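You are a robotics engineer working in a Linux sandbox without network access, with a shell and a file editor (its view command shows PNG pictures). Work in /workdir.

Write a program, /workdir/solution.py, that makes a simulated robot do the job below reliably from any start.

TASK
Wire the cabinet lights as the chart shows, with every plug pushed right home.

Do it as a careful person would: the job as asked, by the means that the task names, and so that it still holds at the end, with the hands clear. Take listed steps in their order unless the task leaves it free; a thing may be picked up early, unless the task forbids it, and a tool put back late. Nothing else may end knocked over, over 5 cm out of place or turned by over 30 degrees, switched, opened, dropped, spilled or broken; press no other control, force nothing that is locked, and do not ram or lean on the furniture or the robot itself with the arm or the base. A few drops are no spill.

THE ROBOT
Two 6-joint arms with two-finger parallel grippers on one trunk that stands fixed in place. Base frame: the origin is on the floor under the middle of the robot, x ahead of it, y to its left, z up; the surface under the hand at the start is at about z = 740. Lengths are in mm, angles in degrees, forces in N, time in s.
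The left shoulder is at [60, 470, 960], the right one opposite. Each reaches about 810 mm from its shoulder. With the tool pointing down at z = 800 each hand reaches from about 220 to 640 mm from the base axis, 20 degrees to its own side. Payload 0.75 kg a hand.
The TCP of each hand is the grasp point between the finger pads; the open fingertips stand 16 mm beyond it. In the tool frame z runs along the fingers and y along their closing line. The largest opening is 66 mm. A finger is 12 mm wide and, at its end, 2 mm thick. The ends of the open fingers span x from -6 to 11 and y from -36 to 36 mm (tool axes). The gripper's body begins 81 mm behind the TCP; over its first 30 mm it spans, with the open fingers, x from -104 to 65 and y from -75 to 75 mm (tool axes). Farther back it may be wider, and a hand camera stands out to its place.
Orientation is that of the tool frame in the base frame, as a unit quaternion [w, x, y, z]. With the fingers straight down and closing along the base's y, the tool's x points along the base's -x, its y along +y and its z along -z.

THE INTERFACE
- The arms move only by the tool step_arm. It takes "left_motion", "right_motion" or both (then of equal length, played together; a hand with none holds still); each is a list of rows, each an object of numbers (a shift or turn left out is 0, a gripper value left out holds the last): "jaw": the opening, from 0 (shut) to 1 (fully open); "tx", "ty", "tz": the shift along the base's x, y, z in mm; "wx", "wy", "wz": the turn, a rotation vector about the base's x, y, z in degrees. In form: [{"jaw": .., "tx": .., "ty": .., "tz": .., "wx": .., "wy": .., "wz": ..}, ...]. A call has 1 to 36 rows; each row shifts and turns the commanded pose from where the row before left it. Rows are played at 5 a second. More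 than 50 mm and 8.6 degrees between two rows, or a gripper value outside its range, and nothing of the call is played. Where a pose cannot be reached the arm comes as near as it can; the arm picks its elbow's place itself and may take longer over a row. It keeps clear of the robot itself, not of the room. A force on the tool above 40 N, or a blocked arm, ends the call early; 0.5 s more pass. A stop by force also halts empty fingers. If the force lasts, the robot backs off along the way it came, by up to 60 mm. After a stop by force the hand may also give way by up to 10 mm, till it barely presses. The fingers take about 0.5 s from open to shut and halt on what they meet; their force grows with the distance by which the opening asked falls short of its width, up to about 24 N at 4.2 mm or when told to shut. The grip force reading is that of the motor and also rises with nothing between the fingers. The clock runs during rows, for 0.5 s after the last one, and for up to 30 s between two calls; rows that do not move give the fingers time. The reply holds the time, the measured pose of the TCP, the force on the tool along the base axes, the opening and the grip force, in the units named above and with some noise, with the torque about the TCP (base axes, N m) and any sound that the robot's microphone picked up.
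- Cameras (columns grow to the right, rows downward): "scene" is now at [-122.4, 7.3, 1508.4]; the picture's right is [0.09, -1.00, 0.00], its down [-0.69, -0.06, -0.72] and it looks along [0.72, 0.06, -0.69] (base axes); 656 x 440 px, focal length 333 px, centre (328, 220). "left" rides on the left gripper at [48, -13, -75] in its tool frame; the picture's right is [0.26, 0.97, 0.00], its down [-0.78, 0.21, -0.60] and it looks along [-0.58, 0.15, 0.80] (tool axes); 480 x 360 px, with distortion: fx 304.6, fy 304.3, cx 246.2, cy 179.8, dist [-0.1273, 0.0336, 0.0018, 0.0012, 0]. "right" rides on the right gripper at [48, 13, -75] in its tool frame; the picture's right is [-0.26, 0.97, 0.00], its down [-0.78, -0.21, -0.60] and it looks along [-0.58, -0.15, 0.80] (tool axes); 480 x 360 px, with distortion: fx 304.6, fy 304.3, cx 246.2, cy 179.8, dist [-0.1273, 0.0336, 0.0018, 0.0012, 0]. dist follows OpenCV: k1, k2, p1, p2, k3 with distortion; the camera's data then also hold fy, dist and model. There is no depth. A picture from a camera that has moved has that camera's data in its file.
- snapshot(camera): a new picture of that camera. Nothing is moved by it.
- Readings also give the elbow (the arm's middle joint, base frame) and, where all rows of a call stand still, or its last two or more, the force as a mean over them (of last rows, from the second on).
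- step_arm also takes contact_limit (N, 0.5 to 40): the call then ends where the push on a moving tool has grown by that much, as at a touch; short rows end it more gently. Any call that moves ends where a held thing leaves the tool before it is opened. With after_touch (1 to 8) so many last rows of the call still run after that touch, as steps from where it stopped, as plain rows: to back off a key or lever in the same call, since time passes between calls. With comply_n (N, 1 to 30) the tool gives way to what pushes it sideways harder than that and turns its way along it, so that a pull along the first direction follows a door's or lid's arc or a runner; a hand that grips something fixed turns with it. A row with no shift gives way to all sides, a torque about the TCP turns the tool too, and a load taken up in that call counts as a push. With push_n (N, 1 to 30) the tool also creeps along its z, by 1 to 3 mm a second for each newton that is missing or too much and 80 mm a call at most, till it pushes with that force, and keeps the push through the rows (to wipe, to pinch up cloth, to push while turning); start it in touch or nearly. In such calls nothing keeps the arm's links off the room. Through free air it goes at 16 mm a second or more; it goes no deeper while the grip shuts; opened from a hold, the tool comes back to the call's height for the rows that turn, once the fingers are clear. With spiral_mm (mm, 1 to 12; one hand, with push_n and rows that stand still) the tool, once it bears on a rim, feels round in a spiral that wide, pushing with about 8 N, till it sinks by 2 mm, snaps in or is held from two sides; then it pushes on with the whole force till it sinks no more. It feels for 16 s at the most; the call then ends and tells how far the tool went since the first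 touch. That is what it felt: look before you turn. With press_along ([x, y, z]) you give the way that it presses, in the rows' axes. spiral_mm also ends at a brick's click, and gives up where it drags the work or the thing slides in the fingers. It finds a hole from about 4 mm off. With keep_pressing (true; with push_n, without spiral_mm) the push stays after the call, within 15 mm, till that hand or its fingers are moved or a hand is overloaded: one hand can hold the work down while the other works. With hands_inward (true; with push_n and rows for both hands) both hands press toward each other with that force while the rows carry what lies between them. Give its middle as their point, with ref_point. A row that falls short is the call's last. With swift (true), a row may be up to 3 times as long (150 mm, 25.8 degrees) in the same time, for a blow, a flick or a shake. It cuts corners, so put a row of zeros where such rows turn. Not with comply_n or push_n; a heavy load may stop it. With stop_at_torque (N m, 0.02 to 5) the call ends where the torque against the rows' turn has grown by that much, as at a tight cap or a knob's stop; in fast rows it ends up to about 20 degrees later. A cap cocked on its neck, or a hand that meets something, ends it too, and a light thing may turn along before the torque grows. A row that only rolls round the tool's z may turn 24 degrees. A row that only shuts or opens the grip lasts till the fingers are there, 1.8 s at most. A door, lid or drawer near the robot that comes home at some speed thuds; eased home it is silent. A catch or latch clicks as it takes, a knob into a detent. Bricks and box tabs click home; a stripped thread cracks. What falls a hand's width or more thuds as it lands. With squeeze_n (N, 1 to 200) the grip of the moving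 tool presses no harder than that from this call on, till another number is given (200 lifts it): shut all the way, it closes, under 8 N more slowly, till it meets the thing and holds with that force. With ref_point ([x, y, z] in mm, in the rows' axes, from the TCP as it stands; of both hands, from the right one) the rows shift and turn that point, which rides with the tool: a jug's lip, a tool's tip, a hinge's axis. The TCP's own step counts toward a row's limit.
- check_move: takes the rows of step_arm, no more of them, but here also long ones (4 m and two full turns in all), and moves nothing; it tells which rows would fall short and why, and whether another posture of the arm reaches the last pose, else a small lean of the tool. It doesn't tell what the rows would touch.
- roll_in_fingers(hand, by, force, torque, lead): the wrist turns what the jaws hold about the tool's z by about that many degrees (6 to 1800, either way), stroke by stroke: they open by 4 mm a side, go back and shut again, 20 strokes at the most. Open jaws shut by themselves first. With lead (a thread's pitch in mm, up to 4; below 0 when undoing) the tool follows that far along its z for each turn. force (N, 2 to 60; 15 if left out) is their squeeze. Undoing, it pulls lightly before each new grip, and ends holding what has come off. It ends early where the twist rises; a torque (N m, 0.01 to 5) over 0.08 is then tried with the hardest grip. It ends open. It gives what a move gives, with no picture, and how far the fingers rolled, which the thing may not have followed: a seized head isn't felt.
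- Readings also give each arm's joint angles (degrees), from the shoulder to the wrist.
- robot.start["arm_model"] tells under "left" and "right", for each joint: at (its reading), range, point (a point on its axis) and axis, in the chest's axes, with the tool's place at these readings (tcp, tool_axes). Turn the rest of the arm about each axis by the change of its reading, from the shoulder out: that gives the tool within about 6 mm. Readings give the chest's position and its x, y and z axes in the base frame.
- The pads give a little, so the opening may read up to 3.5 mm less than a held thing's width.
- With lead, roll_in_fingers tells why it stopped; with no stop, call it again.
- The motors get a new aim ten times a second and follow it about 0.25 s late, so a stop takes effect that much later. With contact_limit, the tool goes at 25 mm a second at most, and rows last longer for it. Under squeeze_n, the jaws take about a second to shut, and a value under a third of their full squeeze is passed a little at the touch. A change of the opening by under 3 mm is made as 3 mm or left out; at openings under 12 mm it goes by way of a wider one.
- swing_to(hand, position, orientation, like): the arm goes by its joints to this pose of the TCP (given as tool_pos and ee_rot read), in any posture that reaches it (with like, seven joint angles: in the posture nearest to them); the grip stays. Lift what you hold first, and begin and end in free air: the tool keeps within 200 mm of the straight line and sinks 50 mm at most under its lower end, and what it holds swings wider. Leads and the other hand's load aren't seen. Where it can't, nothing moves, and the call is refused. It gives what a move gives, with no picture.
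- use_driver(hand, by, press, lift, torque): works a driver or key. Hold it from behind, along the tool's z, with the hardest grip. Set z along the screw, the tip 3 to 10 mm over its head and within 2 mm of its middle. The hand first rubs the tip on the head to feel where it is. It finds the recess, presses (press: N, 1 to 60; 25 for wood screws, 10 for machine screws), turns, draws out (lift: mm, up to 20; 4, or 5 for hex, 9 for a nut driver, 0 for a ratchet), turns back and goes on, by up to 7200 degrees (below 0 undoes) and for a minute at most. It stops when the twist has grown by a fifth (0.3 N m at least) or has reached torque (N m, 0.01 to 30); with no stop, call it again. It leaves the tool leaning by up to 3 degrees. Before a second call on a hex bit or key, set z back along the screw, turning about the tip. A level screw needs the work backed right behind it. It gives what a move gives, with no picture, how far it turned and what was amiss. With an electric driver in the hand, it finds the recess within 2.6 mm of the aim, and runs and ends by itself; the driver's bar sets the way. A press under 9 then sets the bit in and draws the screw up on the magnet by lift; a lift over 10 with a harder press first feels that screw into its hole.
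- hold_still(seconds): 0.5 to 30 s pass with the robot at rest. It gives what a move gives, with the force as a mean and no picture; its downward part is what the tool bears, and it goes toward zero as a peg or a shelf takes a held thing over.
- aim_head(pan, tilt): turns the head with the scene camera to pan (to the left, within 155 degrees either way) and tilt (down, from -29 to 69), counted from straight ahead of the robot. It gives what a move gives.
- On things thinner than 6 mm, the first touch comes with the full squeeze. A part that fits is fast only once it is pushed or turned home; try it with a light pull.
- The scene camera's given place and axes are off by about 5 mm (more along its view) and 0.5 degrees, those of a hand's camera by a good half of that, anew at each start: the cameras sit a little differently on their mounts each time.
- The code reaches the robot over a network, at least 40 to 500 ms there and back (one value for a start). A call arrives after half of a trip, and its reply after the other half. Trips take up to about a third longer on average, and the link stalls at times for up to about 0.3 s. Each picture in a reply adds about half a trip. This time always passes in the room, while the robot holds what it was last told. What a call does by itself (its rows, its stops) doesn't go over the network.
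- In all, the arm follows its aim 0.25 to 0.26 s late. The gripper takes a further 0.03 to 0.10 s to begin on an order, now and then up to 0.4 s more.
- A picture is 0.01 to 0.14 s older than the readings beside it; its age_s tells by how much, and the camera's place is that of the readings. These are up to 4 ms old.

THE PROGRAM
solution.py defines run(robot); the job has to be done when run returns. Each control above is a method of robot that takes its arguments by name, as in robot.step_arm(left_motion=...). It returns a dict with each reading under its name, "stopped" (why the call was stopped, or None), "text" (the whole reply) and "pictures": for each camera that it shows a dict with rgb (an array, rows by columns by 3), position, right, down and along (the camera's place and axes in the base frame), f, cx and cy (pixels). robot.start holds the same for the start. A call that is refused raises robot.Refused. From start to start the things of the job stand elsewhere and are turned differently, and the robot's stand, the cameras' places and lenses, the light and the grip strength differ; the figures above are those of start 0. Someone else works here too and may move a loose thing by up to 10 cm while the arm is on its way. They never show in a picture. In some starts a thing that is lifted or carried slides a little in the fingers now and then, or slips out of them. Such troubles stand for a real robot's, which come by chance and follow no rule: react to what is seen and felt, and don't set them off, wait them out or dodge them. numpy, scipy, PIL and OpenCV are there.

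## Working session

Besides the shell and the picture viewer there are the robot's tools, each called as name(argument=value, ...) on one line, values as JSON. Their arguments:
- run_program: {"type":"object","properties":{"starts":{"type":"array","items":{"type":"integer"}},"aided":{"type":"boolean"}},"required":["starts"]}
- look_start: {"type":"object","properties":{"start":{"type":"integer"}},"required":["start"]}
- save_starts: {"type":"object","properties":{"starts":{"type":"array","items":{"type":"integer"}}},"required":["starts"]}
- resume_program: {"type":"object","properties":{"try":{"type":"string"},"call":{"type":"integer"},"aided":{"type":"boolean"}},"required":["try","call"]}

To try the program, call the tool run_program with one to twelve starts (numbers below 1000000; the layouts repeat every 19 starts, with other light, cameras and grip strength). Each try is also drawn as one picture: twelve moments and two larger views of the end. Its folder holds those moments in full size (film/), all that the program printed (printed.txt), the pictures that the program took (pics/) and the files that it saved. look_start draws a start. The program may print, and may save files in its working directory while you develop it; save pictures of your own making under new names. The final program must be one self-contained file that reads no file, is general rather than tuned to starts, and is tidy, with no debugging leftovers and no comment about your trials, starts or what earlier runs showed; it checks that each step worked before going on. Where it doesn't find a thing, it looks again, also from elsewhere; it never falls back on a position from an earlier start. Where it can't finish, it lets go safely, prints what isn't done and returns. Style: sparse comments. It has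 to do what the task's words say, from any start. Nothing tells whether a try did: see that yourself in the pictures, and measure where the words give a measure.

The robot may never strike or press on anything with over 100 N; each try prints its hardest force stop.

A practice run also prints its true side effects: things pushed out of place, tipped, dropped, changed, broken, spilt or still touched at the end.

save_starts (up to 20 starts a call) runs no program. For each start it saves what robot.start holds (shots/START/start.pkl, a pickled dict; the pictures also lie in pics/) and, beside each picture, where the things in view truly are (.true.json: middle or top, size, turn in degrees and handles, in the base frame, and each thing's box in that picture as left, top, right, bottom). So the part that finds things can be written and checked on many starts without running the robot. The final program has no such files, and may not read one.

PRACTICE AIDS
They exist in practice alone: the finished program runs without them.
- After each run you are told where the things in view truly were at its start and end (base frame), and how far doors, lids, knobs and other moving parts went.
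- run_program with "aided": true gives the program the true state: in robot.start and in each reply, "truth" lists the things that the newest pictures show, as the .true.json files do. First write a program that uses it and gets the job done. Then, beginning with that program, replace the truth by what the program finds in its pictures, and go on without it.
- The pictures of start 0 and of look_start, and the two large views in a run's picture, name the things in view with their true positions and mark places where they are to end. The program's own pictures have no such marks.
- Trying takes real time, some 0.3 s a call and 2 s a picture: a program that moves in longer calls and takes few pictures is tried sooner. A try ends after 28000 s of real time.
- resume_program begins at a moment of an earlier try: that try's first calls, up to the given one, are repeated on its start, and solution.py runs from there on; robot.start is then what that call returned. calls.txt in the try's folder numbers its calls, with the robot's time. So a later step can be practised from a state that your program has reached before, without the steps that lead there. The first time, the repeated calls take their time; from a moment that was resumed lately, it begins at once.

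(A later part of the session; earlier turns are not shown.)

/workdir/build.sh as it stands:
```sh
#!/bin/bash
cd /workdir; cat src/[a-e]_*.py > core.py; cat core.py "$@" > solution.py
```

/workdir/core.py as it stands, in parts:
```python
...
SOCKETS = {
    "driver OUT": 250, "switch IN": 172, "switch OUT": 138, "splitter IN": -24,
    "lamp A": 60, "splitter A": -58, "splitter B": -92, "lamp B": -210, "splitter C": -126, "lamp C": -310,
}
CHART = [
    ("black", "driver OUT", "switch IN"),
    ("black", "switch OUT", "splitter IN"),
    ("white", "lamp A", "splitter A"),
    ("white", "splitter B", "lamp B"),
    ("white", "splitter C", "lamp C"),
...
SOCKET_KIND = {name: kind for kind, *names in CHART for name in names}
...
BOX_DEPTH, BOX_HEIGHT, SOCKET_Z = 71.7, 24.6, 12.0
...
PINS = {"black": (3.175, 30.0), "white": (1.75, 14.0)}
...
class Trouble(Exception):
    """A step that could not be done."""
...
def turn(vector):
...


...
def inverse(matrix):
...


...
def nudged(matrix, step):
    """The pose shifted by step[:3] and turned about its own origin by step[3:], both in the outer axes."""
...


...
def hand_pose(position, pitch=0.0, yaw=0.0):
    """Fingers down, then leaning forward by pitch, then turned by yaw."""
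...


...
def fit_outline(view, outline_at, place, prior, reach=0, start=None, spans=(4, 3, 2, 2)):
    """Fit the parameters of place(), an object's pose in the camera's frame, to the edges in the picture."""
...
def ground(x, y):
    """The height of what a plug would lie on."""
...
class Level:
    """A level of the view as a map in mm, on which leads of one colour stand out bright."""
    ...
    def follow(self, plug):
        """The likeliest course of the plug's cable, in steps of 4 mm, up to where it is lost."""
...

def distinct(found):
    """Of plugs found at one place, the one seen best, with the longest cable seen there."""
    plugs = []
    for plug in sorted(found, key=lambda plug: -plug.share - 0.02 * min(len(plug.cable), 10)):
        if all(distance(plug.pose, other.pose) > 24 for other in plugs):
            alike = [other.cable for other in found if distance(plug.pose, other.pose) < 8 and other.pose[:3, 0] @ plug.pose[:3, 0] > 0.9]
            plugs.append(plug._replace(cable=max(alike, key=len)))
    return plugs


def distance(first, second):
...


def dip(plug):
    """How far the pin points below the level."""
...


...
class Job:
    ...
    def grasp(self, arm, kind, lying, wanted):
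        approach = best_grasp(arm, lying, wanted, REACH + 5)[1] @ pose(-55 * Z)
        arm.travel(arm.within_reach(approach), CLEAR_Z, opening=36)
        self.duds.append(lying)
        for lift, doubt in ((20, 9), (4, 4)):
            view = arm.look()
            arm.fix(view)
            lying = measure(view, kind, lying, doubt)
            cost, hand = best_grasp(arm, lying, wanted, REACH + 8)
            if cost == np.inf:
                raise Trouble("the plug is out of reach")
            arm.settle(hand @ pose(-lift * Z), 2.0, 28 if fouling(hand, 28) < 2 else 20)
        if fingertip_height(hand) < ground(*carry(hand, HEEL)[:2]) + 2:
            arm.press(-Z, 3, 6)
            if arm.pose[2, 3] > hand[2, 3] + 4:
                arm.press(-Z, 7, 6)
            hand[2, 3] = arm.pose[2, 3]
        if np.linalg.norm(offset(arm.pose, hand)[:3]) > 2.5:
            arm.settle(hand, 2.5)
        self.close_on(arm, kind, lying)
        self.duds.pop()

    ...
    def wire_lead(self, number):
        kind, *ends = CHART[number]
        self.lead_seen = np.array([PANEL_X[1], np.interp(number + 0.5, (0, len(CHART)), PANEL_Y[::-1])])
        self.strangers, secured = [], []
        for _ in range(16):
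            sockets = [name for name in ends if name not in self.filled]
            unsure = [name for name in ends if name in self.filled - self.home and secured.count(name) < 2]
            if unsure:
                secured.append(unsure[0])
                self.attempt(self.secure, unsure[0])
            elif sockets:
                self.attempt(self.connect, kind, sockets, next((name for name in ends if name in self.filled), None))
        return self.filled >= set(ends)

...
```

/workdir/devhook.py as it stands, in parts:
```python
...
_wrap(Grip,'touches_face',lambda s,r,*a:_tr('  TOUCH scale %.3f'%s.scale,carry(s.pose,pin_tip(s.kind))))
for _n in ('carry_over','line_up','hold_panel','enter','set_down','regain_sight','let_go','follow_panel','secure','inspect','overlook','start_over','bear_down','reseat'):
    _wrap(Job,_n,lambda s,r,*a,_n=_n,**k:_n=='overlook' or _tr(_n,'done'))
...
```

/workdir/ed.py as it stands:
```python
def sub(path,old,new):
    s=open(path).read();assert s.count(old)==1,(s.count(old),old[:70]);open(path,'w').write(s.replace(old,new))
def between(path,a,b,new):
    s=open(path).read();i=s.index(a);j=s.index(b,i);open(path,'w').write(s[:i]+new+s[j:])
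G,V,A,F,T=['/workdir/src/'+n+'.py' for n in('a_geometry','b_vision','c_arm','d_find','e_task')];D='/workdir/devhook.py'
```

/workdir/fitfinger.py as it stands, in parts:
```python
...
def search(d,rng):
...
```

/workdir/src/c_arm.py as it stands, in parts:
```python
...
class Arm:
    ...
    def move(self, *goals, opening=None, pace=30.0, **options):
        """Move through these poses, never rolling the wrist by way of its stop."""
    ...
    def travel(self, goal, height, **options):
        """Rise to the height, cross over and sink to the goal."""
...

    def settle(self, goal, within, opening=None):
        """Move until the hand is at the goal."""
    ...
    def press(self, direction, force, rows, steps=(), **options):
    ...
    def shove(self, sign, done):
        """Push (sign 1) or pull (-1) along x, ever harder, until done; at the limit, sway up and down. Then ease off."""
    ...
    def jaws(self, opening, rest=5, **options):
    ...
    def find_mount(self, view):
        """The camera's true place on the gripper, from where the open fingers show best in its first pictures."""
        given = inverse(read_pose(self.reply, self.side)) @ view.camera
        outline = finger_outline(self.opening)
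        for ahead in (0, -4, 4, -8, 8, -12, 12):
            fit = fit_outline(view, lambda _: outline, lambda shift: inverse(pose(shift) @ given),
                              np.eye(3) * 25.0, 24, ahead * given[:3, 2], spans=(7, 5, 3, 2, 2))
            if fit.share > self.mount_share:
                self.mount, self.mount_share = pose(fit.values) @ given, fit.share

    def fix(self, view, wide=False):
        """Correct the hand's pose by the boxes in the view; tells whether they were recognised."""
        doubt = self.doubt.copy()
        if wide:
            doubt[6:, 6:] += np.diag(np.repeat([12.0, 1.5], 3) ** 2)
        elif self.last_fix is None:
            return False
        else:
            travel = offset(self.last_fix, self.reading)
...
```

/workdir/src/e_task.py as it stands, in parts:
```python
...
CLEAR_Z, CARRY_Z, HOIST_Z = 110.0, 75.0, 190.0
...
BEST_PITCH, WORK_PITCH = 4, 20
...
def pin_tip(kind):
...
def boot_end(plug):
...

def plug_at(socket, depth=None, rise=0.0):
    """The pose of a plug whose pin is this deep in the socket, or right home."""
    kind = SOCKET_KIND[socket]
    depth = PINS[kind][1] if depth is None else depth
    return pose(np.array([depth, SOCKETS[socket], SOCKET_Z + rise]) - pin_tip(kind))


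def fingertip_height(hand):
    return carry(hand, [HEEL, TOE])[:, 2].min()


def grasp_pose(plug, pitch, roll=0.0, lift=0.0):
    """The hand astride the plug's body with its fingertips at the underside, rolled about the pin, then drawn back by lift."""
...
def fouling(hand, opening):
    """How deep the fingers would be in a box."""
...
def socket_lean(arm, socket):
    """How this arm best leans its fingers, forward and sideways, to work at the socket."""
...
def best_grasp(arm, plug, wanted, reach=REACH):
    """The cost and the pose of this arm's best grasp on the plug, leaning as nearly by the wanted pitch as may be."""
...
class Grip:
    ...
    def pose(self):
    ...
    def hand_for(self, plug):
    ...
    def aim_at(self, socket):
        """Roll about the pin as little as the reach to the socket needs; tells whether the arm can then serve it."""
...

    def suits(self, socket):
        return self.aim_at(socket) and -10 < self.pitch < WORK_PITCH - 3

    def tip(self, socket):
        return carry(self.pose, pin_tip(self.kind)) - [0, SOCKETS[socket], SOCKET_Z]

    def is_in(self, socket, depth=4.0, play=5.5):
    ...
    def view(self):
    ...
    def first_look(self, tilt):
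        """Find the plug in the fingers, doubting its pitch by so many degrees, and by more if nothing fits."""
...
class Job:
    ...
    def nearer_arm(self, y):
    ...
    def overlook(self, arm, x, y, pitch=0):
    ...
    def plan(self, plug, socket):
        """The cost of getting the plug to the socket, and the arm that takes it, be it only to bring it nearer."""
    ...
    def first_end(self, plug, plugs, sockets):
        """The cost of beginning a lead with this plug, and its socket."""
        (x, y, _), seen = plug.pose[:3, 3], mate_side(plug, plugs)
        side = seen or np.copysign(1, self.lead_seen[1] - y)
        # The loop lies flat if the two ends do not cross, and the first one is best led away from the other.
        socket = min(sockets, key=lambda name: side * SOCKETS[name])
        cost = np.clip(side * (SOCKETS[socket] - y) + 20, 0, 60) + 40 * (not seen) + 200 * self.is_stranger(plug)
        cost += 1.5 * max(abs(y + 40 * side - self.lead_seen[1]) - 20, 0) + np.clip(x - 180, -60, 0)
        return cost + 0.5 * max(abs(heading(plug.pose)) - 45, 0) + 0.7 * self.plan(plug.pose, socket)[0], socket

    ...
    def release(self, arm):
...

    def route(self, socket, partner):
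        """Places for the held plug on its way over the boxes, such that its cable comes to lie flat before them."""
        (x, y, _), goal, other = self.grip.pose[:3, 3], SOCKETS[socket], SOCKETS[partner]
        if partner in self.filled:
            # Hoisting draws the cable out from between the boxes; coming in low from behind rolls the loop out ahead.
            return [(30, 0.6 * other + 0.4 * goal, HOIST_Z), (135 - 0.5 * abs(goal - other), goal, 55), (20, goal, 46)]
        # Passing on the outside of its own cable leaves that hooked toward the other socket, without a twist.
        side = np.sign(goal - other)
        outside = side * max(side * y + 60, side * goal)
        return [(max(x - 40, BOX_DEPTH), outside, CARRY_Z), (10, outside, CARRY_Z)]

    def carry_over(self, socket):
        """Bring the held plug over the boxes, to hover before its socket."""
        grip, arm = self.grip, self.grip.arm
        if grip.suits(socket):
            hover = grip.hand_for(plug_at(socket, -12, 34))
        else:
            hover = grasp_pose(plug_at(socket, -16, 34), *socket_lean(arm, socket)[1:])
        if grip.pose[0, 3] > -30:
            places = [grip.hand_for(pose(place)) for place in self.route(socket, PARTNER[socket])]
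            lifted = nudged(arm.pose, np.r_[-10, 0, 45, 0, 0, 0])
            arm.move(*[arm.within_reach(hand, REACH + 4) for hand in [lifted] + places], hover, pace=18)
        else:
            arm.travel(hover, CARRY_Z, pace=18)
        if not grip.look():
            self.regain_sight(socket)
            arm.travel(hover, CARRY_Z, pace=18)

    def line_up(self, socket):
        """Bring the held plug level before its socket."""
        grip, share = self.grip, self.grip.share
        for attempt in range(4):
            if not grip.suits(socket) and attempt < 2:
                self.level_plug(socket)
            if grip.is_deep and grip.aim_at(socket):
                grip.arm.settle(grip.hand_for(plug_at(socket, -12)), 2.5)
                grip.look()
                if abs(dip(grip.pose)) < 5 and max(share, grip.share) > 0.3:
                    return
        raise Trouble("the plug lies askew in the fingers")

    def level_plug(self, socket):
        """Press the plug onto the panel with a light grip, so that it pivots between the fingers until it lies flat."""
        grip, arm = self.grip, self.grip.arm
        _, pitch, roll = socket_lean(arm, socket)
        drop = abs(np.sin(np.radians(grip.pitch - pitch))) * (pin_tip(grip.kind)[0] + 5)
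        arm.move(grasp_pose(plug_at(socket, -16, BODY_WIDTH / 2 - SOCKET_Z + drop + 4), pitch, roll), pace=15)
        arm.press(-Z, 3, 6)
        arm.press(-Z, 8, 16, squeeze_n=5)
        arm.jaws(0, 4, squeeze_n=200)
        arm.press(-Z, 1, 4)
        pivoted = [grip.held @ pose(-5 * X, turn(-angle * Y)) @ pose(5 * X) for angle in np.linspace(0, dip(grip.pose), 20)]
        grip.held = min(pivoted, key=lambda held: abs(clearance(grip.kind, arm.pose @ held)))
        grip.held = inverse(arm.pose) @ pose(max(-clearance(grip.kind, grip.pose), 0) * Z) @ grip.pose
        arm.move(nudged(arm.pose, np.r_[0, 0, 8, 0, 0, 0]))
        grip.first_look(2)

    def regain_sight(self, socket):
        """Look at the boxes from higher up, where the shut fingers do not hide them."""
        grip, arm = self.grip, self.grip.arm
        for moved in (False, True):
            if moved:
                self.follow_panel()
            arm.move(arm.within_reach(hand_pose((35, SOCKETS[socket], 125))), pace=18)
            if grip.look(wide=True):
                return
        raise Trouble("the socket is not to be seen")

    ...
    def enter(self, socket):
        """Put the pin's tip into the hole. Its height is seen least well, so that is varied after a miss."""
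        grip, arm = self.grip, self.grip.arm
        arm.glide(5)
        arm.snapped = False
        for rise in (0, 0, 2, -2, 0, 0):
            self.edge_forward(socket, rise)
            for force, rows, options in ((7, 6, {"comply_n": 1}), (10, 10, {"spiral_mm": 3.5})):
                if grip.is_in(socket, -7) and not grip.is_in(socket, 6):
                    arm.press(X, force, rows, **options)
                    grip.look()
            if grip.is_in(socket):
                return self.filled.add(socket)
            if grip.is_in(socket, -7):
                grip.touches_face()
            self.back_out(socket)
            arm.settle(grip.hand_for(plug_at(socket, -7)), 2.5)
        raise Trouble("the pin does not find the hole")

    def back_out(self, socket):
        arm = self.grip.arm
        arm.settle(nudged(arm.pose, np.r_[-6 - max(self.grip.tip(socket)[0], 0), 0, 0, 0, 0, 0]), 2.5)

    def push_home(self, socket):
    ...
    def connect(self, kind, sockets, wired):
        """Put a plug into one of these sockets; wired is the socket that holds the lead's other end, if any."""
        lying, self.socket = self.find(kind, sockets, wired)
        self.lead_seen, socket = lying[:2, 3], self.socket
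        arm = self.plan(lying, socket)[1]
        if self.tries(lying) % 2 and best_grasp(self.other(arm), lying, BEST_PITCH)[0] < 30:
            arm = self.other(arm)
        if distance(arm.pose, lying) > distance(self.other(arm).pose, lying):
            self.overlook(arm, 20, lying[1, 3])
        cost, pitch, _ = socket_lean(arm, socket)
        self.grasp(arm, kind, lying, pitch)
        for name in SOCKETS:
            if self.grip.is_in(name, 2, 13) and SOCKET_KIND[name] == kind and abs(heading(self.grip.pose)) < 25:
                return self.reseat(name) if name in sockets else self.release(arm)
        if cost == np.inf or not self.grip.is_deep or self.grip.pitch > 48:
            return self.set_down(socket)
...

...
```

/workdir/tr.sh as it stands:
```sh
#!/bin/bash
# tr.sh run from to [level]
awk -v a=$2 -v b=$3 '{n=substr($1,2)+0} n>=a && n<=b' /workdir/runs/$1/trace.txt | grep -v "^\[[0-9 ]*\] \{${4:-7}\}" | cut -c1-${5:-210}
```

```bash
cd /workdir && cat > en2.py <<'E'
import re,sys,numpy as np
R=[]
for run in sys.argv[1:]:
    L=open(f'runs/{run}/trace.txt').read().split('\n')
    def look(i,d):
        while 0<=i<len(L):
            m=re.search(r'look \w+ (\S+) held .*? tip \[(.*?)\].*?(?:err \[(.*?)\]|$)',L[i])
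            if m: return np.array(m[2].split(),float),(np.array(m[3].split(),float) if m[3] else np.zeros(3)),i
            i+=d
    for i,l in enumerate(L):
        if re.search(r'press \w+ 7 ',l):
            a,b=look(i,-1),look(i,1)
            if not a or not b or abs(a[0][0])>12 or a[2]<i-3: continue
            sp=[re.search(r'since the first touch: \[(.*?)\]',x) for x in L[b[2]:b[2]+2]];sp=[s[1] for s in sp if s]
            R.append((b[0][0],a[0][0],b[0][0]-b[1][0],run[9:],l.split()[0],sp))
R.sort()
for r in R:
    if r[0]<6.2: print('after %.1f before %.1f adv %.1f true %.1f'%(r[0],r[1],r[0]-r[1],r[2]),*r[3:])
E
python en2.py $(ls runs | grep -E '^02[36]_')
```

```text
after -1.0 before -3.4 adv 2.4 true 0.0 163 [394 []
after -0.5 before -4.3 adv 3.8 true -2.4 166 [460 []
after -0.4 before -6.9 adv 6.5 true 1.0 139 [319 ['8.8, -1.9, 2.2']
after -0.3 before -0.4 adv 0.1 true 1.0 163 [423 ['7.3, 0.1, 0.4']
after -0.1 before -0.2 adv 0.1 true -1.0 147 [617 ['6.7, -2.6, 5.7']
after -0.1 before -0.2 adv 0.1 true 1.0 147 [387 ['7.6, 0.7, 2.0']
after 0.1 before -3.5 adv 3.6 true -1.0 147 [598 []
after 0.1 before 0.0 adv 0.1 true 0.0 151 [376 ['1.2, 2.2, -2.0']
after 0.1 before 0.1 adv 0.0 true 1.0 153 [370 ['7.4, 0.6, 1.4']
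after 0.2 before -0.5 adv 0.7 true 1.0 165 [318 ['8.8, 0.4, 1.6']
after 0.2 before 0.2 adv 0.0 true 0.0 151 [339 ['6.6, -0.3, 2.5']
after 0.3 before -3.6 adv 3.9 true 0.0 153 [537 ['8.7, -1.6, 0.9']
after 0.3 before 0.4 adv -0.1 true 0.0 151 [44 ['17.4, 0.7, 0.5']
after 0.3 before 0.4 adv -0.1 true 1.0 152 [366 ['6.2, 1.0, 0.0']
after 0.4 before -5.5 adv 5.9 true 0.0 151 [604 []
after 0.4 before 0.2 adv 0.2 true 1.0 151 [544 ['7.7, 0.6, 1.4']
after 0.4 before 0.5 adv -0.1 true 1.0 146 [577 ['7.8, -0.7, 0.0']
after 0.4 before 0.5 adv -0.1 true 1.0 170 [379 ['7.0, -0.4, 1.0']
after 0.5 before 0.4 adv 0.1 true 1.0 165 [391 ['10.2, 1.1, -0.2']
after 0.5 before 0.6 adv -0.1 true 1.0 146 [393 ['8.8, 0.4, -0.2']
after 0.6 before 0.4 adv 0.2 true 1.0 136 [585 ['7.0, 0.7, 0.3']
after 0.6 before 0.5 adv 0.1 true 0.0 153 [484 ['9.0, 0.1, -0.4']
after 0.6 before 0.6 adv 0.0 true 0.0 139 [192 ['1.3, -0.4, -7.9']
after 0.6 before 0.7 adv -0.1 true 0.0 165 [560 ['8.9, -0.6, 0.6']
after 0.7 before -4.5 adv 5.2 true 0.0 142 [499 []
after 0.7 before 0.5 adv 0.2 true 1.0 166 [382 ['8.2, -0.2, 1.3']
after 0.7 before 0.7 adv 0.0 true 0.0 170 [501 ['8.8, 0.3, 1.0']
after 0.7 before 0.8 adv -0.1 true 1.0 143 [634 ['8.4, -1.6, 0.4']
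after 0.8 before 0.7 adv 0.1 true 1.0 144 [376 ['7.2, 0.5, -2.3']
after 0.8 before 0.8 adv 0.0 true 2.0 163 [116 ['11.6, 0.9, 2.6']
after 0.8 before 0.9 adv -0.1 true 0.0 163 [705 ['13.3, 0.8, 0.3']
after 0.9 before 0.8 adv 0.1 true 0.0 153 [429 ['7.1, 0.0, 0.2']
after 0.9 before 0.9 adv 0.0 true 0.0 134 [582 ['8.9, 0.2, -0.2']
after 1.0 before 1.0 adv 0.0 true 1.9 158 [629 ['7.0, -0.5, 0.7']
after 1.0 before 1.0 adv 0.0 true 2.0 152 [110 ['12.6, 0.2, 2.4']
after 1.0 before 1.1 adv -0.1 true 0.0 147 [517 ['9.3, -0.9, -1.7']
after 1.0 before 1.1 adv -0.1 true 1.0 144 [433 ['6.6, -0.4, -1.2']
after 1.1 before 1.1 adv 0.0 true 0.0 134 [529 ['8.4, -0.5, -0.2']
after 1.2 before -3.1 adv 4.3 true -1.0 166 [439 ['1.7, -3.3, 0.2']
after 1.2 before 0.4 adv 0.8 true 1.0 135 [607 ['6.5, -0.1, 2.2']
after 1.2 before 1.0 adv 0.2 true 1.0 138 [352 ['7.5, -0.5, 0.8']
after 1.3 before -4.6 adv 5.9 true 0.0 134 [313 ['9.0, -4.0, 0.3']
after 1.3 before 1.1 adv 0.2 true 2.0 153 [591 ['12.8, 0.6, 0.0']
after 1.3 before 1.4 adv -0.1 true 1.0 142 [582 ['6.6, -0.9, -0.8']
after 1.4 before 0.6 adv 0.8 true 1.0 156 [311 ['5.9, 1.4, 1.5']
after 1.4 before 1.4 adv 0.0 true 0.0 158 [103 ['17.2, 0.0, 1.3']
after 1.4 before 1.4 adv 0.0 true 2.0 151 [109 ['17.0, -0.8, 1.6']
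after 1.5 before 1.4 adv 0.1 true 1.0 136 [419 ['5.3, -0.5, 0.8']
after 1.5 before 1.6 adv -0.1 true 3.0 150 [125 ['8.5, 0.3, 1.7']
after 1.6 before 1.3 adv 0.3 true 0.0 158 [45 ['17.4, 0.2, 1.8']
after 1.6 before 1.3 adv 0.3 true 1.0 135 [492 ['9.2, 0.1, -1.0']
after 1.6 before 1.4 adv 0.2 true 2.0 165 [112 ['17.8, -0.5, 1.2']
after 1.6 before 1.6 adv 0.0 true 3.0 170 [185 ['13.9, 0.2, 2.7']
after 1.7 before 1.7 adv 0.0 true 1.0 138 [526 ['6.3, 0.1, -0.5']
after 1.8 before -5.2 adv 7.0 true 2.0 150 [686 ['9.3, -0.3, -2.1']
after 1.8 before 1.6 adv 0.2 true 2.0 143 [137 ['8.8, 0.4, -0.1']
after 1.9 before 1.9 adv 0.0 true 0.0 158 [411 ['8.3, 1.1, -0.8']
after 1.9 before 1.9 adv 0.0 true 1.0 136 [366 ['8.9, -0.3, 0.3']
after 1.9 before 1.9 adv 0.0 true 2.0 163 [43 ['10.6, -1.0, 0.6']
after 2.0 before 2.1 adv -0.1 true 3.0 147 [120 ['10.3, -0.5, 0.4']
after 2.3 before 2.2 adv 0.1 true 2.0 138 [227 ['15.3, 0.3, 1.2']
after 2.4 before 2.1 adv 0.3 true 3.0 147 [251 ['15.7, 0.1, -0.5']
after 2.4 before 2.5 adv -0.1 true 3.0 166 [248 ['14.2, 0.2, 1.6']
after 2.5 before 0.7 adv 1.8 true 2.0 135 [68 ['19.3, -0.2, 0.6']
after 2.7 before 2.6 adv 0.1 true 2.0 143 [65 ['17.3, -0.2, 0.8']
after 2.9 before 0.7 adv 2.2 true 4.0 151 [283 ['7.9, -0.8, -0.5']
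after 3.0 before 2.6 adv 0.4 true 3.0 153 [118 ['16.6, -0.1, 1.1']
after 3.2 before -3.3 adv 6.5 true 3.0 147 [637 ['3.1, -0.6, 0.1']
after 3.4 before 3.2 adv 0.2 true 4.0 147 [451 ['3.3, 0.1, -1.5']
after 3.5 before -3.9 adv 7.4 true 3.0 146 [452 ['7.0, 0.2, 0.9']
after 3.7 before 3.3 adv 0.4 true 2.0 158 [525 ['6.7, 0.1, 0.5']
after 3.8 before 0.4 adv 3.4 true 3.0 155 [452 ['8.1, -0.4, 3.6']
after 3.8 before 3.6 adv 0.2 true 4.0 143 [455 ['3.2, -0.3, -0.2']
after 3.9 before -3.4 adv 7.3 true 4.0 158 [333 ['5.1, 0.0, -0.4']
after 4.0 before 3.7 adv 0.3 true 5.0 139 [532 ['6.4, 0.0, 0.6']
after 4.1 before -4.8 adv 8.9 true 4.0 161 [372 ['6.0, -0.4, -1.3']
after 4.2 before 3.8 adv 0.4 true 5.0 136 [500 ['3.3, 0.3, -0.6']
after 4.3 before -3.9 adv 8.2 true 4.0 147 [340 ['10.4, -0.4, -0.8']
after 4.3 before 0.4 adv 3.9 true 4.0 154 [315 ['12.4, 6.5, 3.0']
after 4.3 before 3.0 adv 1.3 true 5.0 139 [649 ['3.2, -0.1, -0.3']
after 4.3 before 3.3 adv 1.0 true 5.0 161 [497 ['2.9, 0.4, 0.1']
after 4.3 before 4.1 adv 0.2 true 5.0 136 [302 ['5.9, -0.3, 0.4']
after 4.4 before 2.4 adv 2.0 true 4.9 144 [566 ['6.3, -0.1, 0.6']
after 4.4 before 2.6 adv 1.8 true 5.0 138 [459 ['5.3, 0.3, -1.6']
after 4.4 before 4.0 adv 0.4 true 4.9 161 [559 ['6.9, -0.4, 0.1']
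after 4.5 before 1.1 adv 3.4 true 4.0 165 [505 ['6.3, -0.4, 0.9']
after 4.7 before 0.5 adv 4.2 true 5.0 151 [417 ['4.7, -0.3, -2.3']
after 4.7 before 1.6 adv 3.1 true 4.0 165 [615 ['5.2, 0.4, -0.1']
after 4.9 before 4.1 adv 0.8 true 5.0 163 [538 ['6.2, -0.4, 0.9']
after 5.0 before 1.5 adv 3.5 true 4.0 163 [479 ['6.0, -0.1, -0.2']
after 5.1 before 1.0 adv 4.1 true 4.0 135 [442 ['5.7, 0.4, -0.6']
after 5.2 before 4.9 adv 0.3 true 5.0 166 [319 ['6.8, -0.6, -0.4']
after 5.3 before 1.6 adv 3.7 true 4.0 142 [321 ['8.7, -0.5, 0.8']
after 5.3 before 4.3 adv 1.0 true 4.0 152 [604 ['3.2, 0.2, -0.9']
after 5.3 before 4.4 adv 0.9 true 4.0 156 [397 ['6.2, 0.9, -2.9']
after 5.7 before 4.3 adv 1.4 true 5.0 150 [466 ['2.9, -0.3, -0.2']
after 5.8 before 3.4 adv 2.4 true 6.0 161 [434 ['5.8, -0.3, 1.0']
after 5.8 before 3.7 adv 2.1 true 6.0 152 [480 ['6.6, -0.3, -0.8']
after 5.8 before 3.8 adv 2.0 true 6.0 142 [520 ['3.5, -0.1, -0.3']
after 5.9 before 4.2 adv 1.7 true 5.0 142 [381 ['7.0, -0.2, 1.6']
after 6.0 before 4.6 adv 1.4 true 5.0 138 [585 ['6.0, -0.4, 0.7']
after 6.1 before 2.3 adv 3.8 true 5.8 151 [482 []
```

```bash
cd /workdir && grep -l rake src_v*/e_task.py runs/02*/solution.py | head; grep -n -A32 "def rake" runs/025_start117/solution.py | head -60; cat t13.py; python ev.py 025_start117 | tail -20
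```

```text
src_v7/e_task.py
runs/023_start134/solution.py
runs/023_start135/solution.py
runs/023_start136/solution.py
runs/023_start138/solution.py
runs/023_start139/solution.py
runs/023_start142/solution.py
runs/023_start143/solution.py
runs/023_start144/solution.py
runs/023_start146/solution.py
1302:    def rake(self, arm, plug):
1303-        """If the plug lies cramped or far off, put shut fingertips on its back and draw it into the open."""
1304-        x, y, z = plug[:3, 3]
1305-        way = (-35 if x < 10 else 125) - x
1306-        if abs(way) < 12 or z > BOX_HEIGHT:
1307-            return
1308-        hands = [hand_pose((x + np.copysign(2, way), y, z + BODY_WIDTH / 2), pitch) @ pose(-(HEEL + TOE) / 2)
1309-                 for pitch in ((-20, 0) if x < 10 else (0, 20, 40))]
1310-        hand = min(hands, key=lambda hand: max(arm.stretch(hand), REACH - 8))
1311-        arm.jaws(0, 4)
1312-        for height in (35, 6):
1313-            arm.settle(pose(height * Z) @ hand, 2.0)
1314-        arm.press(-Z, 3, 6)
1315-        arm.press(-Z, 4, 2, arm.steps_for(np.r_[way, 0, 0, 0, 0, 0], 3)[:32])
1316-        arm.move(pose(50 * Z) @ arm.pose)
1317-        raise Trouble("the plug had to be drawn into the open")
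1318-
1319-    def close_on(self, arm, kind, lying, roll=0.0):
1320-        arm.jaws(0, 4)
1321-        self.grip = Grip(arm, kind, lying, roll)
1322-        self.grip.first_look(0.5 if abs(dip(lying)) < 1 else 6)
1323-
1324-    def release(self, arm):
1325-        self.grip = None
1326-        arm.jaws(25, 3)
1327-        arm.move(arm.pose @ pose(-45 * Z))
1328-
1329-    def set_down(self, socket):
1330-        """Lay the held plug behind the boxes, near where it lay, and where a hand can take it to the socket."""
1331-        grip, arm = self.grip, self.grip.arm
1332-        x, y, _ = grip.lying[:3, 3]
1333-        tilt = max(grip.pitch - 40, 0)
1334-
import sys
from vw import *
ims=[]
for run,calls in(('026_start154',(388,394,418,439,534)),('022_start117',(465,470,475))):
    V=views(run)
    for c in calls:
        W=[w for w in V if w[1]=='find' and w[0]<=c and w[3][0]==0.0][-1] if (run,c) not in(('022_start117',475),) else None
        if W is None: continue
        v=W[4]();im=v.rgb[...,::-1].astype(np.uint8).copy()
        for kind,P,sh,cable in W[3][1]:
            if P[0,3]<120:
                for u in v.project(np.c_[cable,np.full(len(cable),4)]): cv2.circle(im,tuple(u.astype(int)),1,(0,0,255),-1)
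                cv2.circle(im,tuple(v.project(P[:3,3]).astype(int)),4,(0,255,0),1)
        cv2.putText(im,f'{run[9:]}:{W[0]}',(5,20),0,0.7,(255,0,0),2);ims.append(im)
from dev import readlog
L=readlog('026_start154')
for c in(405,446):
    while L[c][0]!='snapshot':c-=1
    im=list(L[c][2]['pictures'].values())[0]['rgb'][...,::-1].copy();cv2.putText(im,f'{c}',(5,20),0,0.7,(255,0,0),2);ims.append(im)
mont(ims,'v/a.png',3)

== 025_start117
 477:2(86,-89 h70)>lA !479:grasp:plug is not where it ; 493:2(209,-258 h-2)>lA rp4 HOME
```

View /workdir/v/a.png

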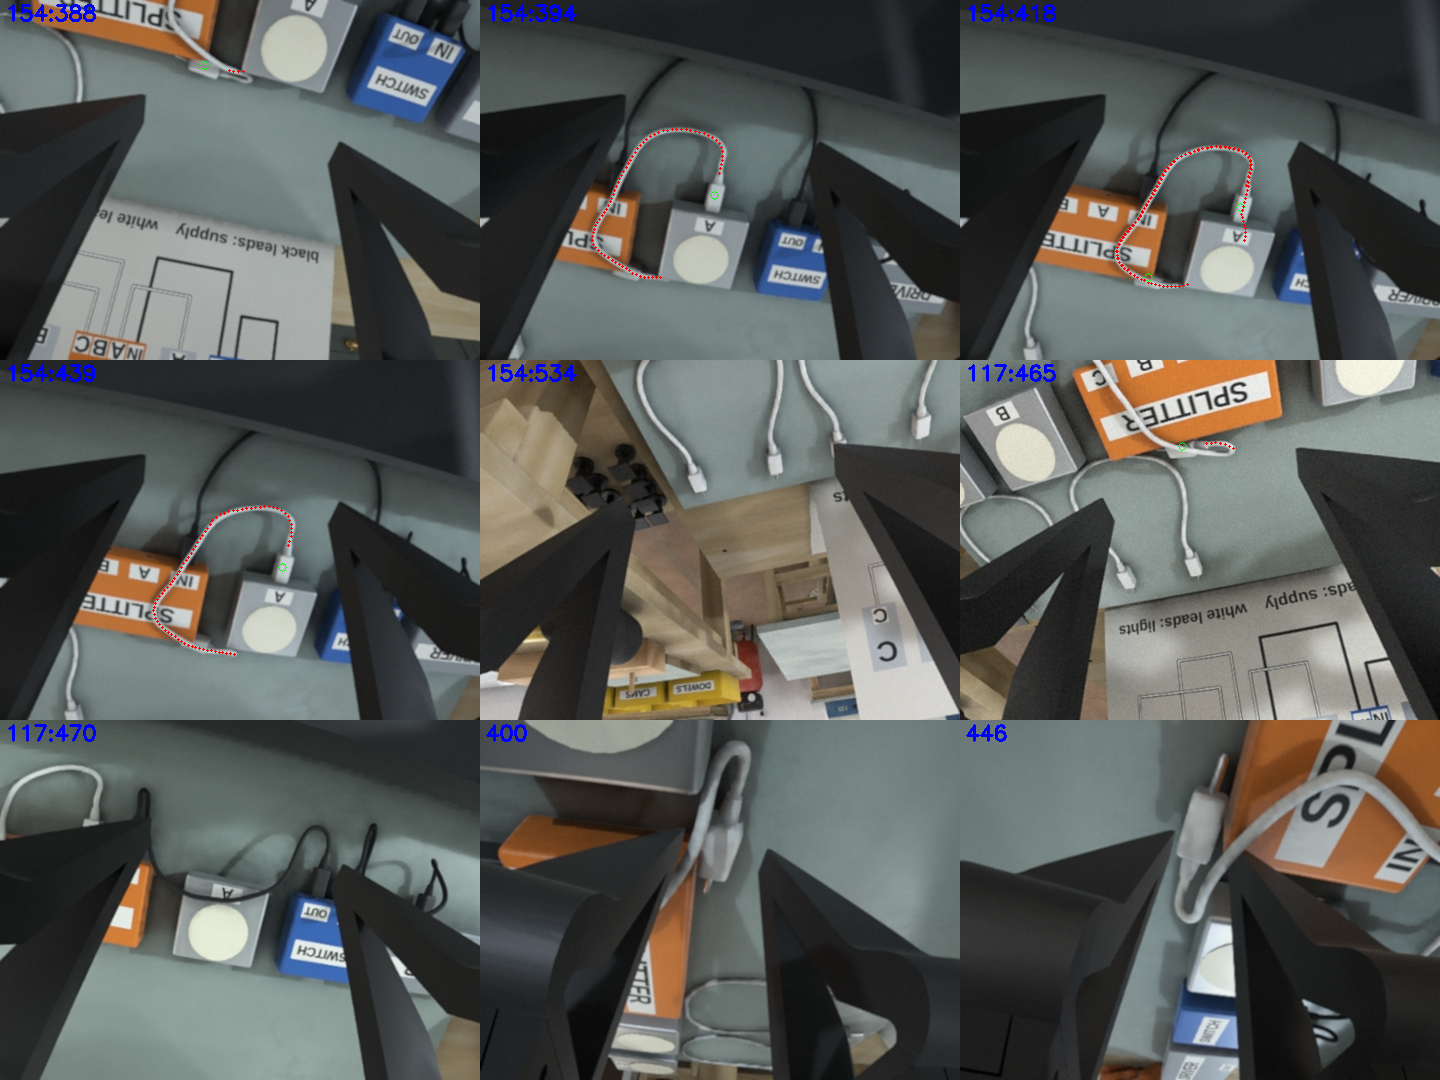

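```bash
cd /workdir && cat > e4.py <<'E'
from ed import *
between(A,"        for ahead in (0, -4, 4","    def fix(self",'''
        def mount(shift):
            return given @ pose(shift[:3], turn(shift[3] * Z))

        for ahead in (0, -4, 4, -8, 8, -12, 12):
            fit = fit_outline(view, lambda _: outline, lambda shift: inverse(mount(shift)),
                              np.diag([3.5, 3.5, 5, 0.5]) ** 2, 24, (0, 0, ahead, 0), spans=(7, 5, 3, 2, 2))
            if fit.share > self.mount_share:
                self.mount, self.mount_share = mount(fit.values), fit.share

''')
between(T,"def plug_at(","def fingertip_height",'''def plug_at(socket, depth=None, rise=0.0, tilt=0.0):
    """The pose of a plug whose pin is this deep in the socket, or right home; tilt lifts its boot."""
    kind = SOCKET_KIND[socket]
    depth = PINS[kind][1] if depth is None else depth
    return pose((depth, SOCKETS[socket], SOCKET_Z + rise), turn(tilt * Y)) @ pose(-pin_tip(kind))


''')
sub(T,'''        if grip.suits(socket):
            hover = grip.hand_for(plug_at(socket, -12, 34))
        else:
            hover = grasp_pose(plug_at(socket, -16, 34), *socket_lean(arm, socket)[1:])
''','''        tilt = grip.excess_pitch(socket)
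        hover = grip.hand_for(plug_at(socket, -12, 34, tilt))
''')
between(T,"    def suits(self","    def tip(self",'''    def excess_pitch(self, socket):
        """By how much the plug has to pivot in the fingers before the arm can serve the socket."""
        if self.aim_at(socket) and self.pitch < WORK_PITCH - 3:
            return 0.0
        _, pitch, self.roll = socket_lean(self.arm, socket)
        return max(self.pitch - pitch, 0.0)

''')
between(T,"    def line_up(self","    def regain_sight",'''    def line_up(self, socket):
        """Bring the held plug level before its socket."""
        grip, share = self.grip, self.grip.share
        for attempt in range(5):
            if grip.excess_pitch(socket) > 2 and attempt < 3:
                self.level_plug(socket)
            elif grip.is_deep and grip.aim_at(socket):
                grip.arm.settle(grip.hand_for(plug_at(socket, -12)), 2.5)
                grip.look()
                if abs(dip(grip.pose)) < 5 and max(share, grip.share) > 0.3:
                    return
        raise Trouble("the plug lies askew in the fingers")

    def level_plug(self, socket):
        """Rest the pin on the box and lower the hand with a light grip, so that the plug pivots between the fingers."""
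        grip, arm = self.grip, self.grip.arm
        tilt, rest, pivot = grip.excess_pitch(socket), BOX_HEIGHT - SOCKET_Z + PINS[grip.kind][0], np.array([-8.0, 0, -1])
        arm.move(*[grip.hand_for(plug_at(socket, depth, rest + above, tilt)) for depth, above in ((-12, 15), (9, 7))], pace=15)
        grip.look()
        arm.settle(grip.hand_for(plug_at(socket, 9, rest + 1, tilt)), 2.0)
        arm.jaws(0, 3, squeeze_n=5)
        grip.held = grip.held @ pose(pivot, turn(-tilt * Y)) @ pose(-pivot)
        arm.move(grip.hand_for(plug_at(socket, 9, rest)), pace=3)
        arm.settle(grip.hand_for(plug_at(socket, 9, rest)), 1.5)
        arm.jaws(0, 4, squeeze_n=200)
        arm.move(*[grip.hand_for(plug_at(socket, depth, rest + 9)) for depth in (7, -12)], pace=15)
        grip.first_look(4)

''')
sub(T,'''            for force, rows, options in ((7, 6, {"comply_n": 1}), (10, 10, {"spiral_mm": 3.5})):
                if grip.is_in(socket, -7) and not grip.is_in(socket, 6):
''','''            for enough, force, rows, options in ((6, 7, 6, {"comply_n": 1}), (4, 10, 10, {"spiral_mm": 3.5})):
                if grip.is_in(socket, -7) and not grip.is_in(socket, enough):
''')
sub(T,'''        arm = self.grip.arm
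        arm.settle(nudged(arm.pose, np.r_[-6 - max(self.grip.tip(socket)[0], 0), 0, 0, 0, 0, 0]), 2.5)
''','''        grip, arm = self.grip, self.grip.arm
        if grip.tip(socket)[0] > 3:
            arm.shove(-1, lambda: grip.tip(socket)[0] < 1)
        arm.settle(pose(-(6 + max(grip.tip(socket)[0], 0)) * X) @ arm.pose, 2.5)
''')
sub(T,'''        return cost + 0.5 * max(abs(heading''','''        cost -= 80 * (0 < len(self.laid) < 3 and distance(plug.pose, self.laid[-1]) < 35)
        return cost + 0.5 * max(abs(heading''')
sub(T,'''    def route(self''','''    def lay_out(self, wired):
        """Pinch a half-wired lead where it lies on a box, and lay its loose end out in the open behind the boxes."""
        across = (SOCKETS[wired] + self.lead_seen[1]) / 2
        arm = self.nearer_arm(across)
        for x, pitch in ((-20, -22), (0, 0), (-75, -22)):
            cable = cable_over_boxes(self.overlook(arm, x, across, pitch), SOCKET_KIND[wired], plug_at(wired))
            if len(cable):
                break
        else:
            raise Trouble("the cable is not seen to lie on a box")
        (x, y, _), way = cable[-1], cable[-1] - cable[-4]
        arm.travel(hand_pose((x, y, BOX_HEIGHT + 20), 0, np.degrees(np.arctan2(way[1], way[0]))), CLEAR_Z, opening=40)
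        arm.press(-Z, 3, 6)
        arm.jaws(0, 7, squeeze_n=6)
        boot, length = boot_end(plug_at(wired)), 4 * len(cable) - 25
        spans = [place - boot for place in np.array([(x, y, 110), (x + 50, y, 85), (x + 50, y, 50), (x + 20, y, 48)])]
        arm.move(*[hand_pose(boot + span * min(1, length / np.linalg.norm(span))) for span in spans], pace=12)
        arm.jaws(25, 3, squeeze_n=200)
        self.release(arm)
        self.lead_seen, self.duds = np.array([2 * BOX_DEPTH, y]), []

    def route(self''')
sub(F,'''def distinct(found''','''def cable_over_boxes(view, kind, plug):
    """The course of a plug's cable up to the rearmost point at which it lies well on a box; empty if there is none."""
    cable, eye = Level(view, kind, 4.0).follow(plug), view.camera[:3, 3]
    cable = eye + (np.c_[cable, np.full(len(cable), 4.0)] - eye) * (eye[2] - BOX_HEIGHT - 4) / (eye[2] - 4)
    on_box = (ground(cable[:, 0], cable[:, 1]) == BOX_HEIGHT) & (cable[:, 0] > 15) & (cable[:, 0] < 58)
    return cable[:max(np.flatnonzero(on_box), default=-1) + 1]


def distinct(found''')
sub(T,'''        arm = self.plan(lying, socket)[1]
''','''        arm = self.plan(lying, socket)[1]
        if wired and self.misses == 0 and fouling(best_grasp(arm, lying, BEST_PITCH)[1], 22) > 6:
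            self.misses = 1
            raise Trouble("the plug lies too close to a box")
''')
E
python e4.py && grep -n "fouling" src/e_task.py; python ev.py $(ls runs | grep -E '^02[36]_') | grep -o '2([-0-9]*,[-0-9]* h[-0-9]*)[^;]\{0,40\}' | awk -F'[(,]' '$2<112' | cut -c1-70 | head -70
```

```text
43:def fouling(hand, opening):
91:                options.append((0.5 * abs(pitch - wanted) + 1.2 * abs(roll) + 2 * fouling(hand, 22), hand))
403:            arm.settle(hand @ pose(-lift * Z), 2.0, 28 if fouling(hand, 28) < 2 else 20)
649:        if wired and self.misses == 0 and fouling(best_grasp(arm, lying, BEST_PITCH)[1], 22) > 6:
2(106,101 h7)>wOUT lp4 HOME
2(95,-141 h7)>lB rp4 HOME
2(92,-251 h-10)>lC rp-1 HOME 610:INSP
2(83,232 h61)>dOUT !79:grasp:plug is not where it 
2(95,-141 h6)>lB rp4 HOME
2(95,-252 h-10)>lC rp4 HOME 613:INSP
2(106,105 h13)>wOUT lp4 HOME
2(85,-250 h-7)>lC rp1 HOME 682:INSP
2(99,104 h11)>wOUT lp4 HOME
2(-87,-18 h-40)>sIN !790:rake:plug had to be drawn !790
2(-15,-26 h-4)>sIN lp4 F !806:carry_over:left hand was
2(-34,-20 h-5)>sIN lp4 HOME 928:INSP
2(-58,173 h-164)>dOUT !86:grasp:fingers do not hold  
2(111,102 h9)>wOUT lp4 HOME
2(101,-252 h-3)>lC rp5 HOME 719:INSP
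2(91,102 h10)>wOUT !244:rake:plug had to be drawn !24
2(88,104 h13)>wOUT !262:rake:plug had to be drawn !26
2(106,102 h9)>wOUT lp4 HOME
2(48,209 h14)>dOUT !80:grasp:plug is not where it 
2(99,102 h9)>wOUT lp4 HOME
2(95,-143 h3)>lB rp4 HOME
2(94,-251 h-9)>lC rp-0 HOME 611:INSP
2(80,-5 h-95)>sA F !408:settle:left hand was stoppe !
2(79,-4 h83)>sA F !448:settle:left hand was stoppe !
2(56,-184 h90)>sA !508:grasp:plug is not where it 
2(80,-10 h-94)>sA F !542:settle:left hand was stoppe !
2(79,-10 h83)>sA F !683:settle:left hand was stoppe !
2(79,-13 h-97)>sA F !727:settle:left hand was stoppe !
2(46,209 h14)>dOUT !80:grasp:plug is not where it 
2(93,-251 h-10)>lC rp5 HOME 725:INSP
2(111,102 h9)>wOUT lp4 HOME
2(102,103 h12)>wOUT lp5 HOME
```

```bash
cd /workdir && cat > e5.py <<'E'
from ed import *
sub(T,'''        if wired and self.misses == 0 and fouling(best_grasp(arm, lying, BEST_PITCH)[1], 22) > 6:
            self.misses = 1
            raise Trouble("the plug lies too close to a box")
''','')
sub(T,'''                raise Trouble("the plug is out of reach")
''','''                raise Trouble("the plug is out of reach")
            if fouling(hand, 20) > 20:
                raise Trouble("the plug lies too close to a box")
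''')
between(T,"        self.strangers, secured = [], []","        return self.filled >= set(ends)",'''        self.strangers, secured, tried = [], [], []
        for _ in range(16):
            sockets = [name for name in ends if name not in self.filled]
            wired = next((name for name in ends if name in self.filled), None)
            unsure = [name for name in ends if name in self.filled - self.home and secured.count(name) < 2]
            if unsure:
                secured.append(unsure[0])
                self.attempt(self.secure, unsure[0])
            elif sockets:
                if wired and tried.count(wired) in (2, 4, 6, 8):
                    self.attempt(self.lay_out, wired)
                tried.append(wired)
                self.attempt(self.connect, kind, sockets, wired)
''')
sub(D,"'bear_down','reseat')","'bear_down','reseat','lay_out')")
E
python e5.py && cat > body_lay.py <<'E'
def body(job,stack):
    n=stack['wire_lead']['number'];kind,*ends=CHART[n]
    job.grip=None
    for arm in job.arms: arm.mount_share=1
    wired=[s for s in ends if s in job.filled][0]
    job.attempt(job.lay_out,wired)
    for _ in range(2):
        sockets=[s for s in ends if s not in job.filled]
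        if sockets: job.attempt(job.connect,kind,sockets,wired)
    print(job.home)
E
./build.sh devhook.py && python mkres.py body_lay.py 022_start117:470 026_start154:394
```

```text
022_start117:470 777.5 ['park', 'overlook', 'connect', 'attempt', 'wire_lead', '<genexpr>', 'wire'] lamp A
026_start154:394 611.1 ['grasp', 'connect', 'attempt', 'wire_lead', '<genexpr>', 'wire'] splitter A
```

resume_program(try="022_start117", call=470, aided=true)

```text
start 117: the program ran to its end; ended at 876 s after 32 calls; force stops 0; side effects: none; picture: runs/027_start117/film.png
truly, at the start (base frame, mm): black lead middle [413.0, 250.0, 761.0]; black plug middle [512.0, 290.0, 764.0], turned -90.0 degrees; black plug middle [512.0, 210.0, 764.0], turned -90.0 degrees; black lead middle [413.0, 105.0, 761.0]; black plug middle [512.0, 145.0, 764.0], turned -90.0 degrees; black plug middle [512.0, 65.0, 764.0], turned -90.0 degrees; white lead middle [413.0, -40.0, 761.0]; white plug middle [504.0, 0.0, 764.0], turned -90.0 degrees; white plug middle [504.0, -80.0, 764.0], turned -90.0 degrees; white lead middle [413.0, -185.0, 761.0]; white plug middle [504.0, -145.0, 764.0], turned -90.0 degrees; white plug middle [504.0, -225.0, 764.0], turned -90.0 degrees; white lead middle [413.0, -330.0, 761.0]; white plug middle [504.0, -290.0, 764.0], turned -90.0 degrees; white plug middle [504.0, -370.0, 764.0], turned -90.0 degrees; light panel middle [353.0, -40.0, 762.0], turned -90.0 degrees
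truly, at the end (base frame, mm): black lead middle [255.0, 171.0, 788.0]; black plug middle [288.0, 221.0, 771.0], turned 90.0 degrees; black plug middle [288.0, 143.0, 771.0], turned -90.0 degrees; black lead middle [271.0, 20.0, 779.0]; black plug middle [287.0, 109.0, 771.0], turned 90.0 degrees; black plug middle [288.0, -53.0, 771.0], turned -90.0 degrees; white lead middle [302.0, -115.0, 779.0]; white plug middle [371.0, -105.0, 770.0], turned 115.0 degrees; white plug middle [280.0, -87.0, 771.0], turned 90.0 degrees; white lead middle [413.0, -185.0, 761.0]; white plug middle [504.0, -145.0, 764.0], turned -90.0 degrees; white lead middle [413.0, -330.0, 761.0]; white plug middle [504.0, -290.0, 764.0], turned -90.0 degrees; white plug middle [504.0, -370.0, 764.0], turned -90.0 degrees; light panel middle [354.0, -39.0, 762.0], turned -90.0 degrees; orange t-shirt middle [388.0, 498.0, 784.0], its own corners (two of the hem, then the upper outer ends) [[380.0, 592.0, 743.0], [406.0, 488.0, 742.0], [259.0, 579.0, 752.0], [447.0, 567.0, 741.0]], the middle of its top edge [356.0, 388.0, 745.0], 12% lying open
the plug is not where it was
the plug is not where it was
{'switch IN', 'driver OUT', 'splitter A', 'switch OUT', 'splitter IN'}
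```

```bash
cd /workdir; ./tr.sh 027_start117 470 510 7 170; cat pv.py; ls runs/027_start117/pics
```

```text
[475 790]    press right 3 [355.4, -139.7, 808.5] [1.23, 1.27, 3.3]
[480 803] lay_out done
[482 805] plugs 0.0 [ 209.8 -194.6    6.5] h-2 d-0 0.85 50 []; [ 209.3 -115.     6.5] h0 d0 0.79 79 [0]; [ 81.7 -74.2   6.5] h-98 d-0 0.61 8 [];
[482 805] plugs 24.6 [61.6 33.9 31.1] h-91 d-0 0.51 4 [];
[482 805] plugs -18.0
[484 815] plugs 0.0 [ 209.1 -340.     6.5] h-1 d-0 1.00 18 []; [ 208.8 -195.5    6.5] h-3 d-0 0.93 29 []; [ 208.3 -116.2    6.5] h-2 d0 0.91 27 [];
[484 815] plugs 24.6
[484 815] plugs -18.0
[486 824] plugs 0.0 [ 208.5 -258.6    6.5] h-1 d0 0.96 29 []; [ 207.4 -115.3    6.5] h0 d0 0.92 79 [3]; [-13.  -57.5   6.5] h-0 d0 0.90 72 []; [ 208.1 -194.4    6.5] h-1 
[486 824] FIND ('white', ['lamp A'], 'splitter A') [ 82.  -74.9   6.5] h72 d0 lamp A
[488 832] grasp TROUBLE the plug is not where it was
[488 832] connect TROUBLE the plug is not where it was
[490 836] let_go done
[492 839] plugs 0.0 [ 211.  -195.1    6.5] h-1 d-0 0.90 50 []; [ 210.6 -115.3    6.5] h-0 d-0 0.85 79 [0]; [ 82.1 -74.2   6.5] h-100 d-0 0.61 7 [];
[492 839] plugs 24.6 [61.6 73.1 31.1] h91 d0 0.56 79 [];
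[492 839] plugs -18.0
[494 848] plugs 0.0 [ 210.1 -339.5    6.5] h-2 d-0 0.98 12 []; [ 210.4 -194.9    6.5] h1 d-0 0.90 79 [2]; [ 210.6 -115.4    6.5] h-0 d-0 0.87 79 [1];
[494 848] plugs 24.6
[494 848] plugs -18.0
[496 855] plugs 0.0 [-12.8 -57.8   6.5] h0 d0 1.00 72 []; [ 208.5 -258.2    6.5] h-1 d0 1.00 79 []; [ 208.2 -194.     6.5] h-2 d0 0.99 79 [3]; [ 207.7 -115.     6.5] h-0 
[496 855] plugs 24.6
[496 855] plugs -18.0
[498 865] plugs 0.0 [-11.4 -57.9   6.5] h-0 d0 0.98 73 [];
[498 865] FIND ('white', ['lamp A'], 'splitter A') [ 85.1 -74.8   0.1] h76 d-10 lamp A
[500 872] grasp TROUBLE the plug is not where it was
[500 872] connect TROUBLE the plug is not where it was
[502 876] let_go done
[502 876] END real 111 cpu 44
import sys
from dev import readlog
import numpy as np, cv2
ims=[]
for spec in sys.argv[1:]:
    run,calls=spec.split(':');L=readlog(run)
    for n in map(int,calls.split(',')):
        while L[n][0]!='snapshot': n-=1
        o=L[n][2];p=list(o['pictures'].values())[0]
        im=cv2.resize(p['rgb'],(480,360));cv2.putText(im,f'{run[9:]}:{n}',(5,20),0,0.7,(255,0,0),2);ims.append(im)
while len(ims)%3: ims.append(ims[0]*0)
cv2.imwrite('v/a.png',np.vstack([np.hstack(ims[i:i+3]) for i in range(0,len(ims),3)])[...,::-1])
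520_left.json
520_left.png
523_right.json
523_right.png
533_right.json
533_right.png
535_right.json
535_right.png
537_right.json
537_right.png
539_right.json
539_right.png
543_right.json
543_right.png
546_right.json
546_right.png
548_right.json
548_right.png
550_right.json
550_right.png
552_right.json
552_right.png
```

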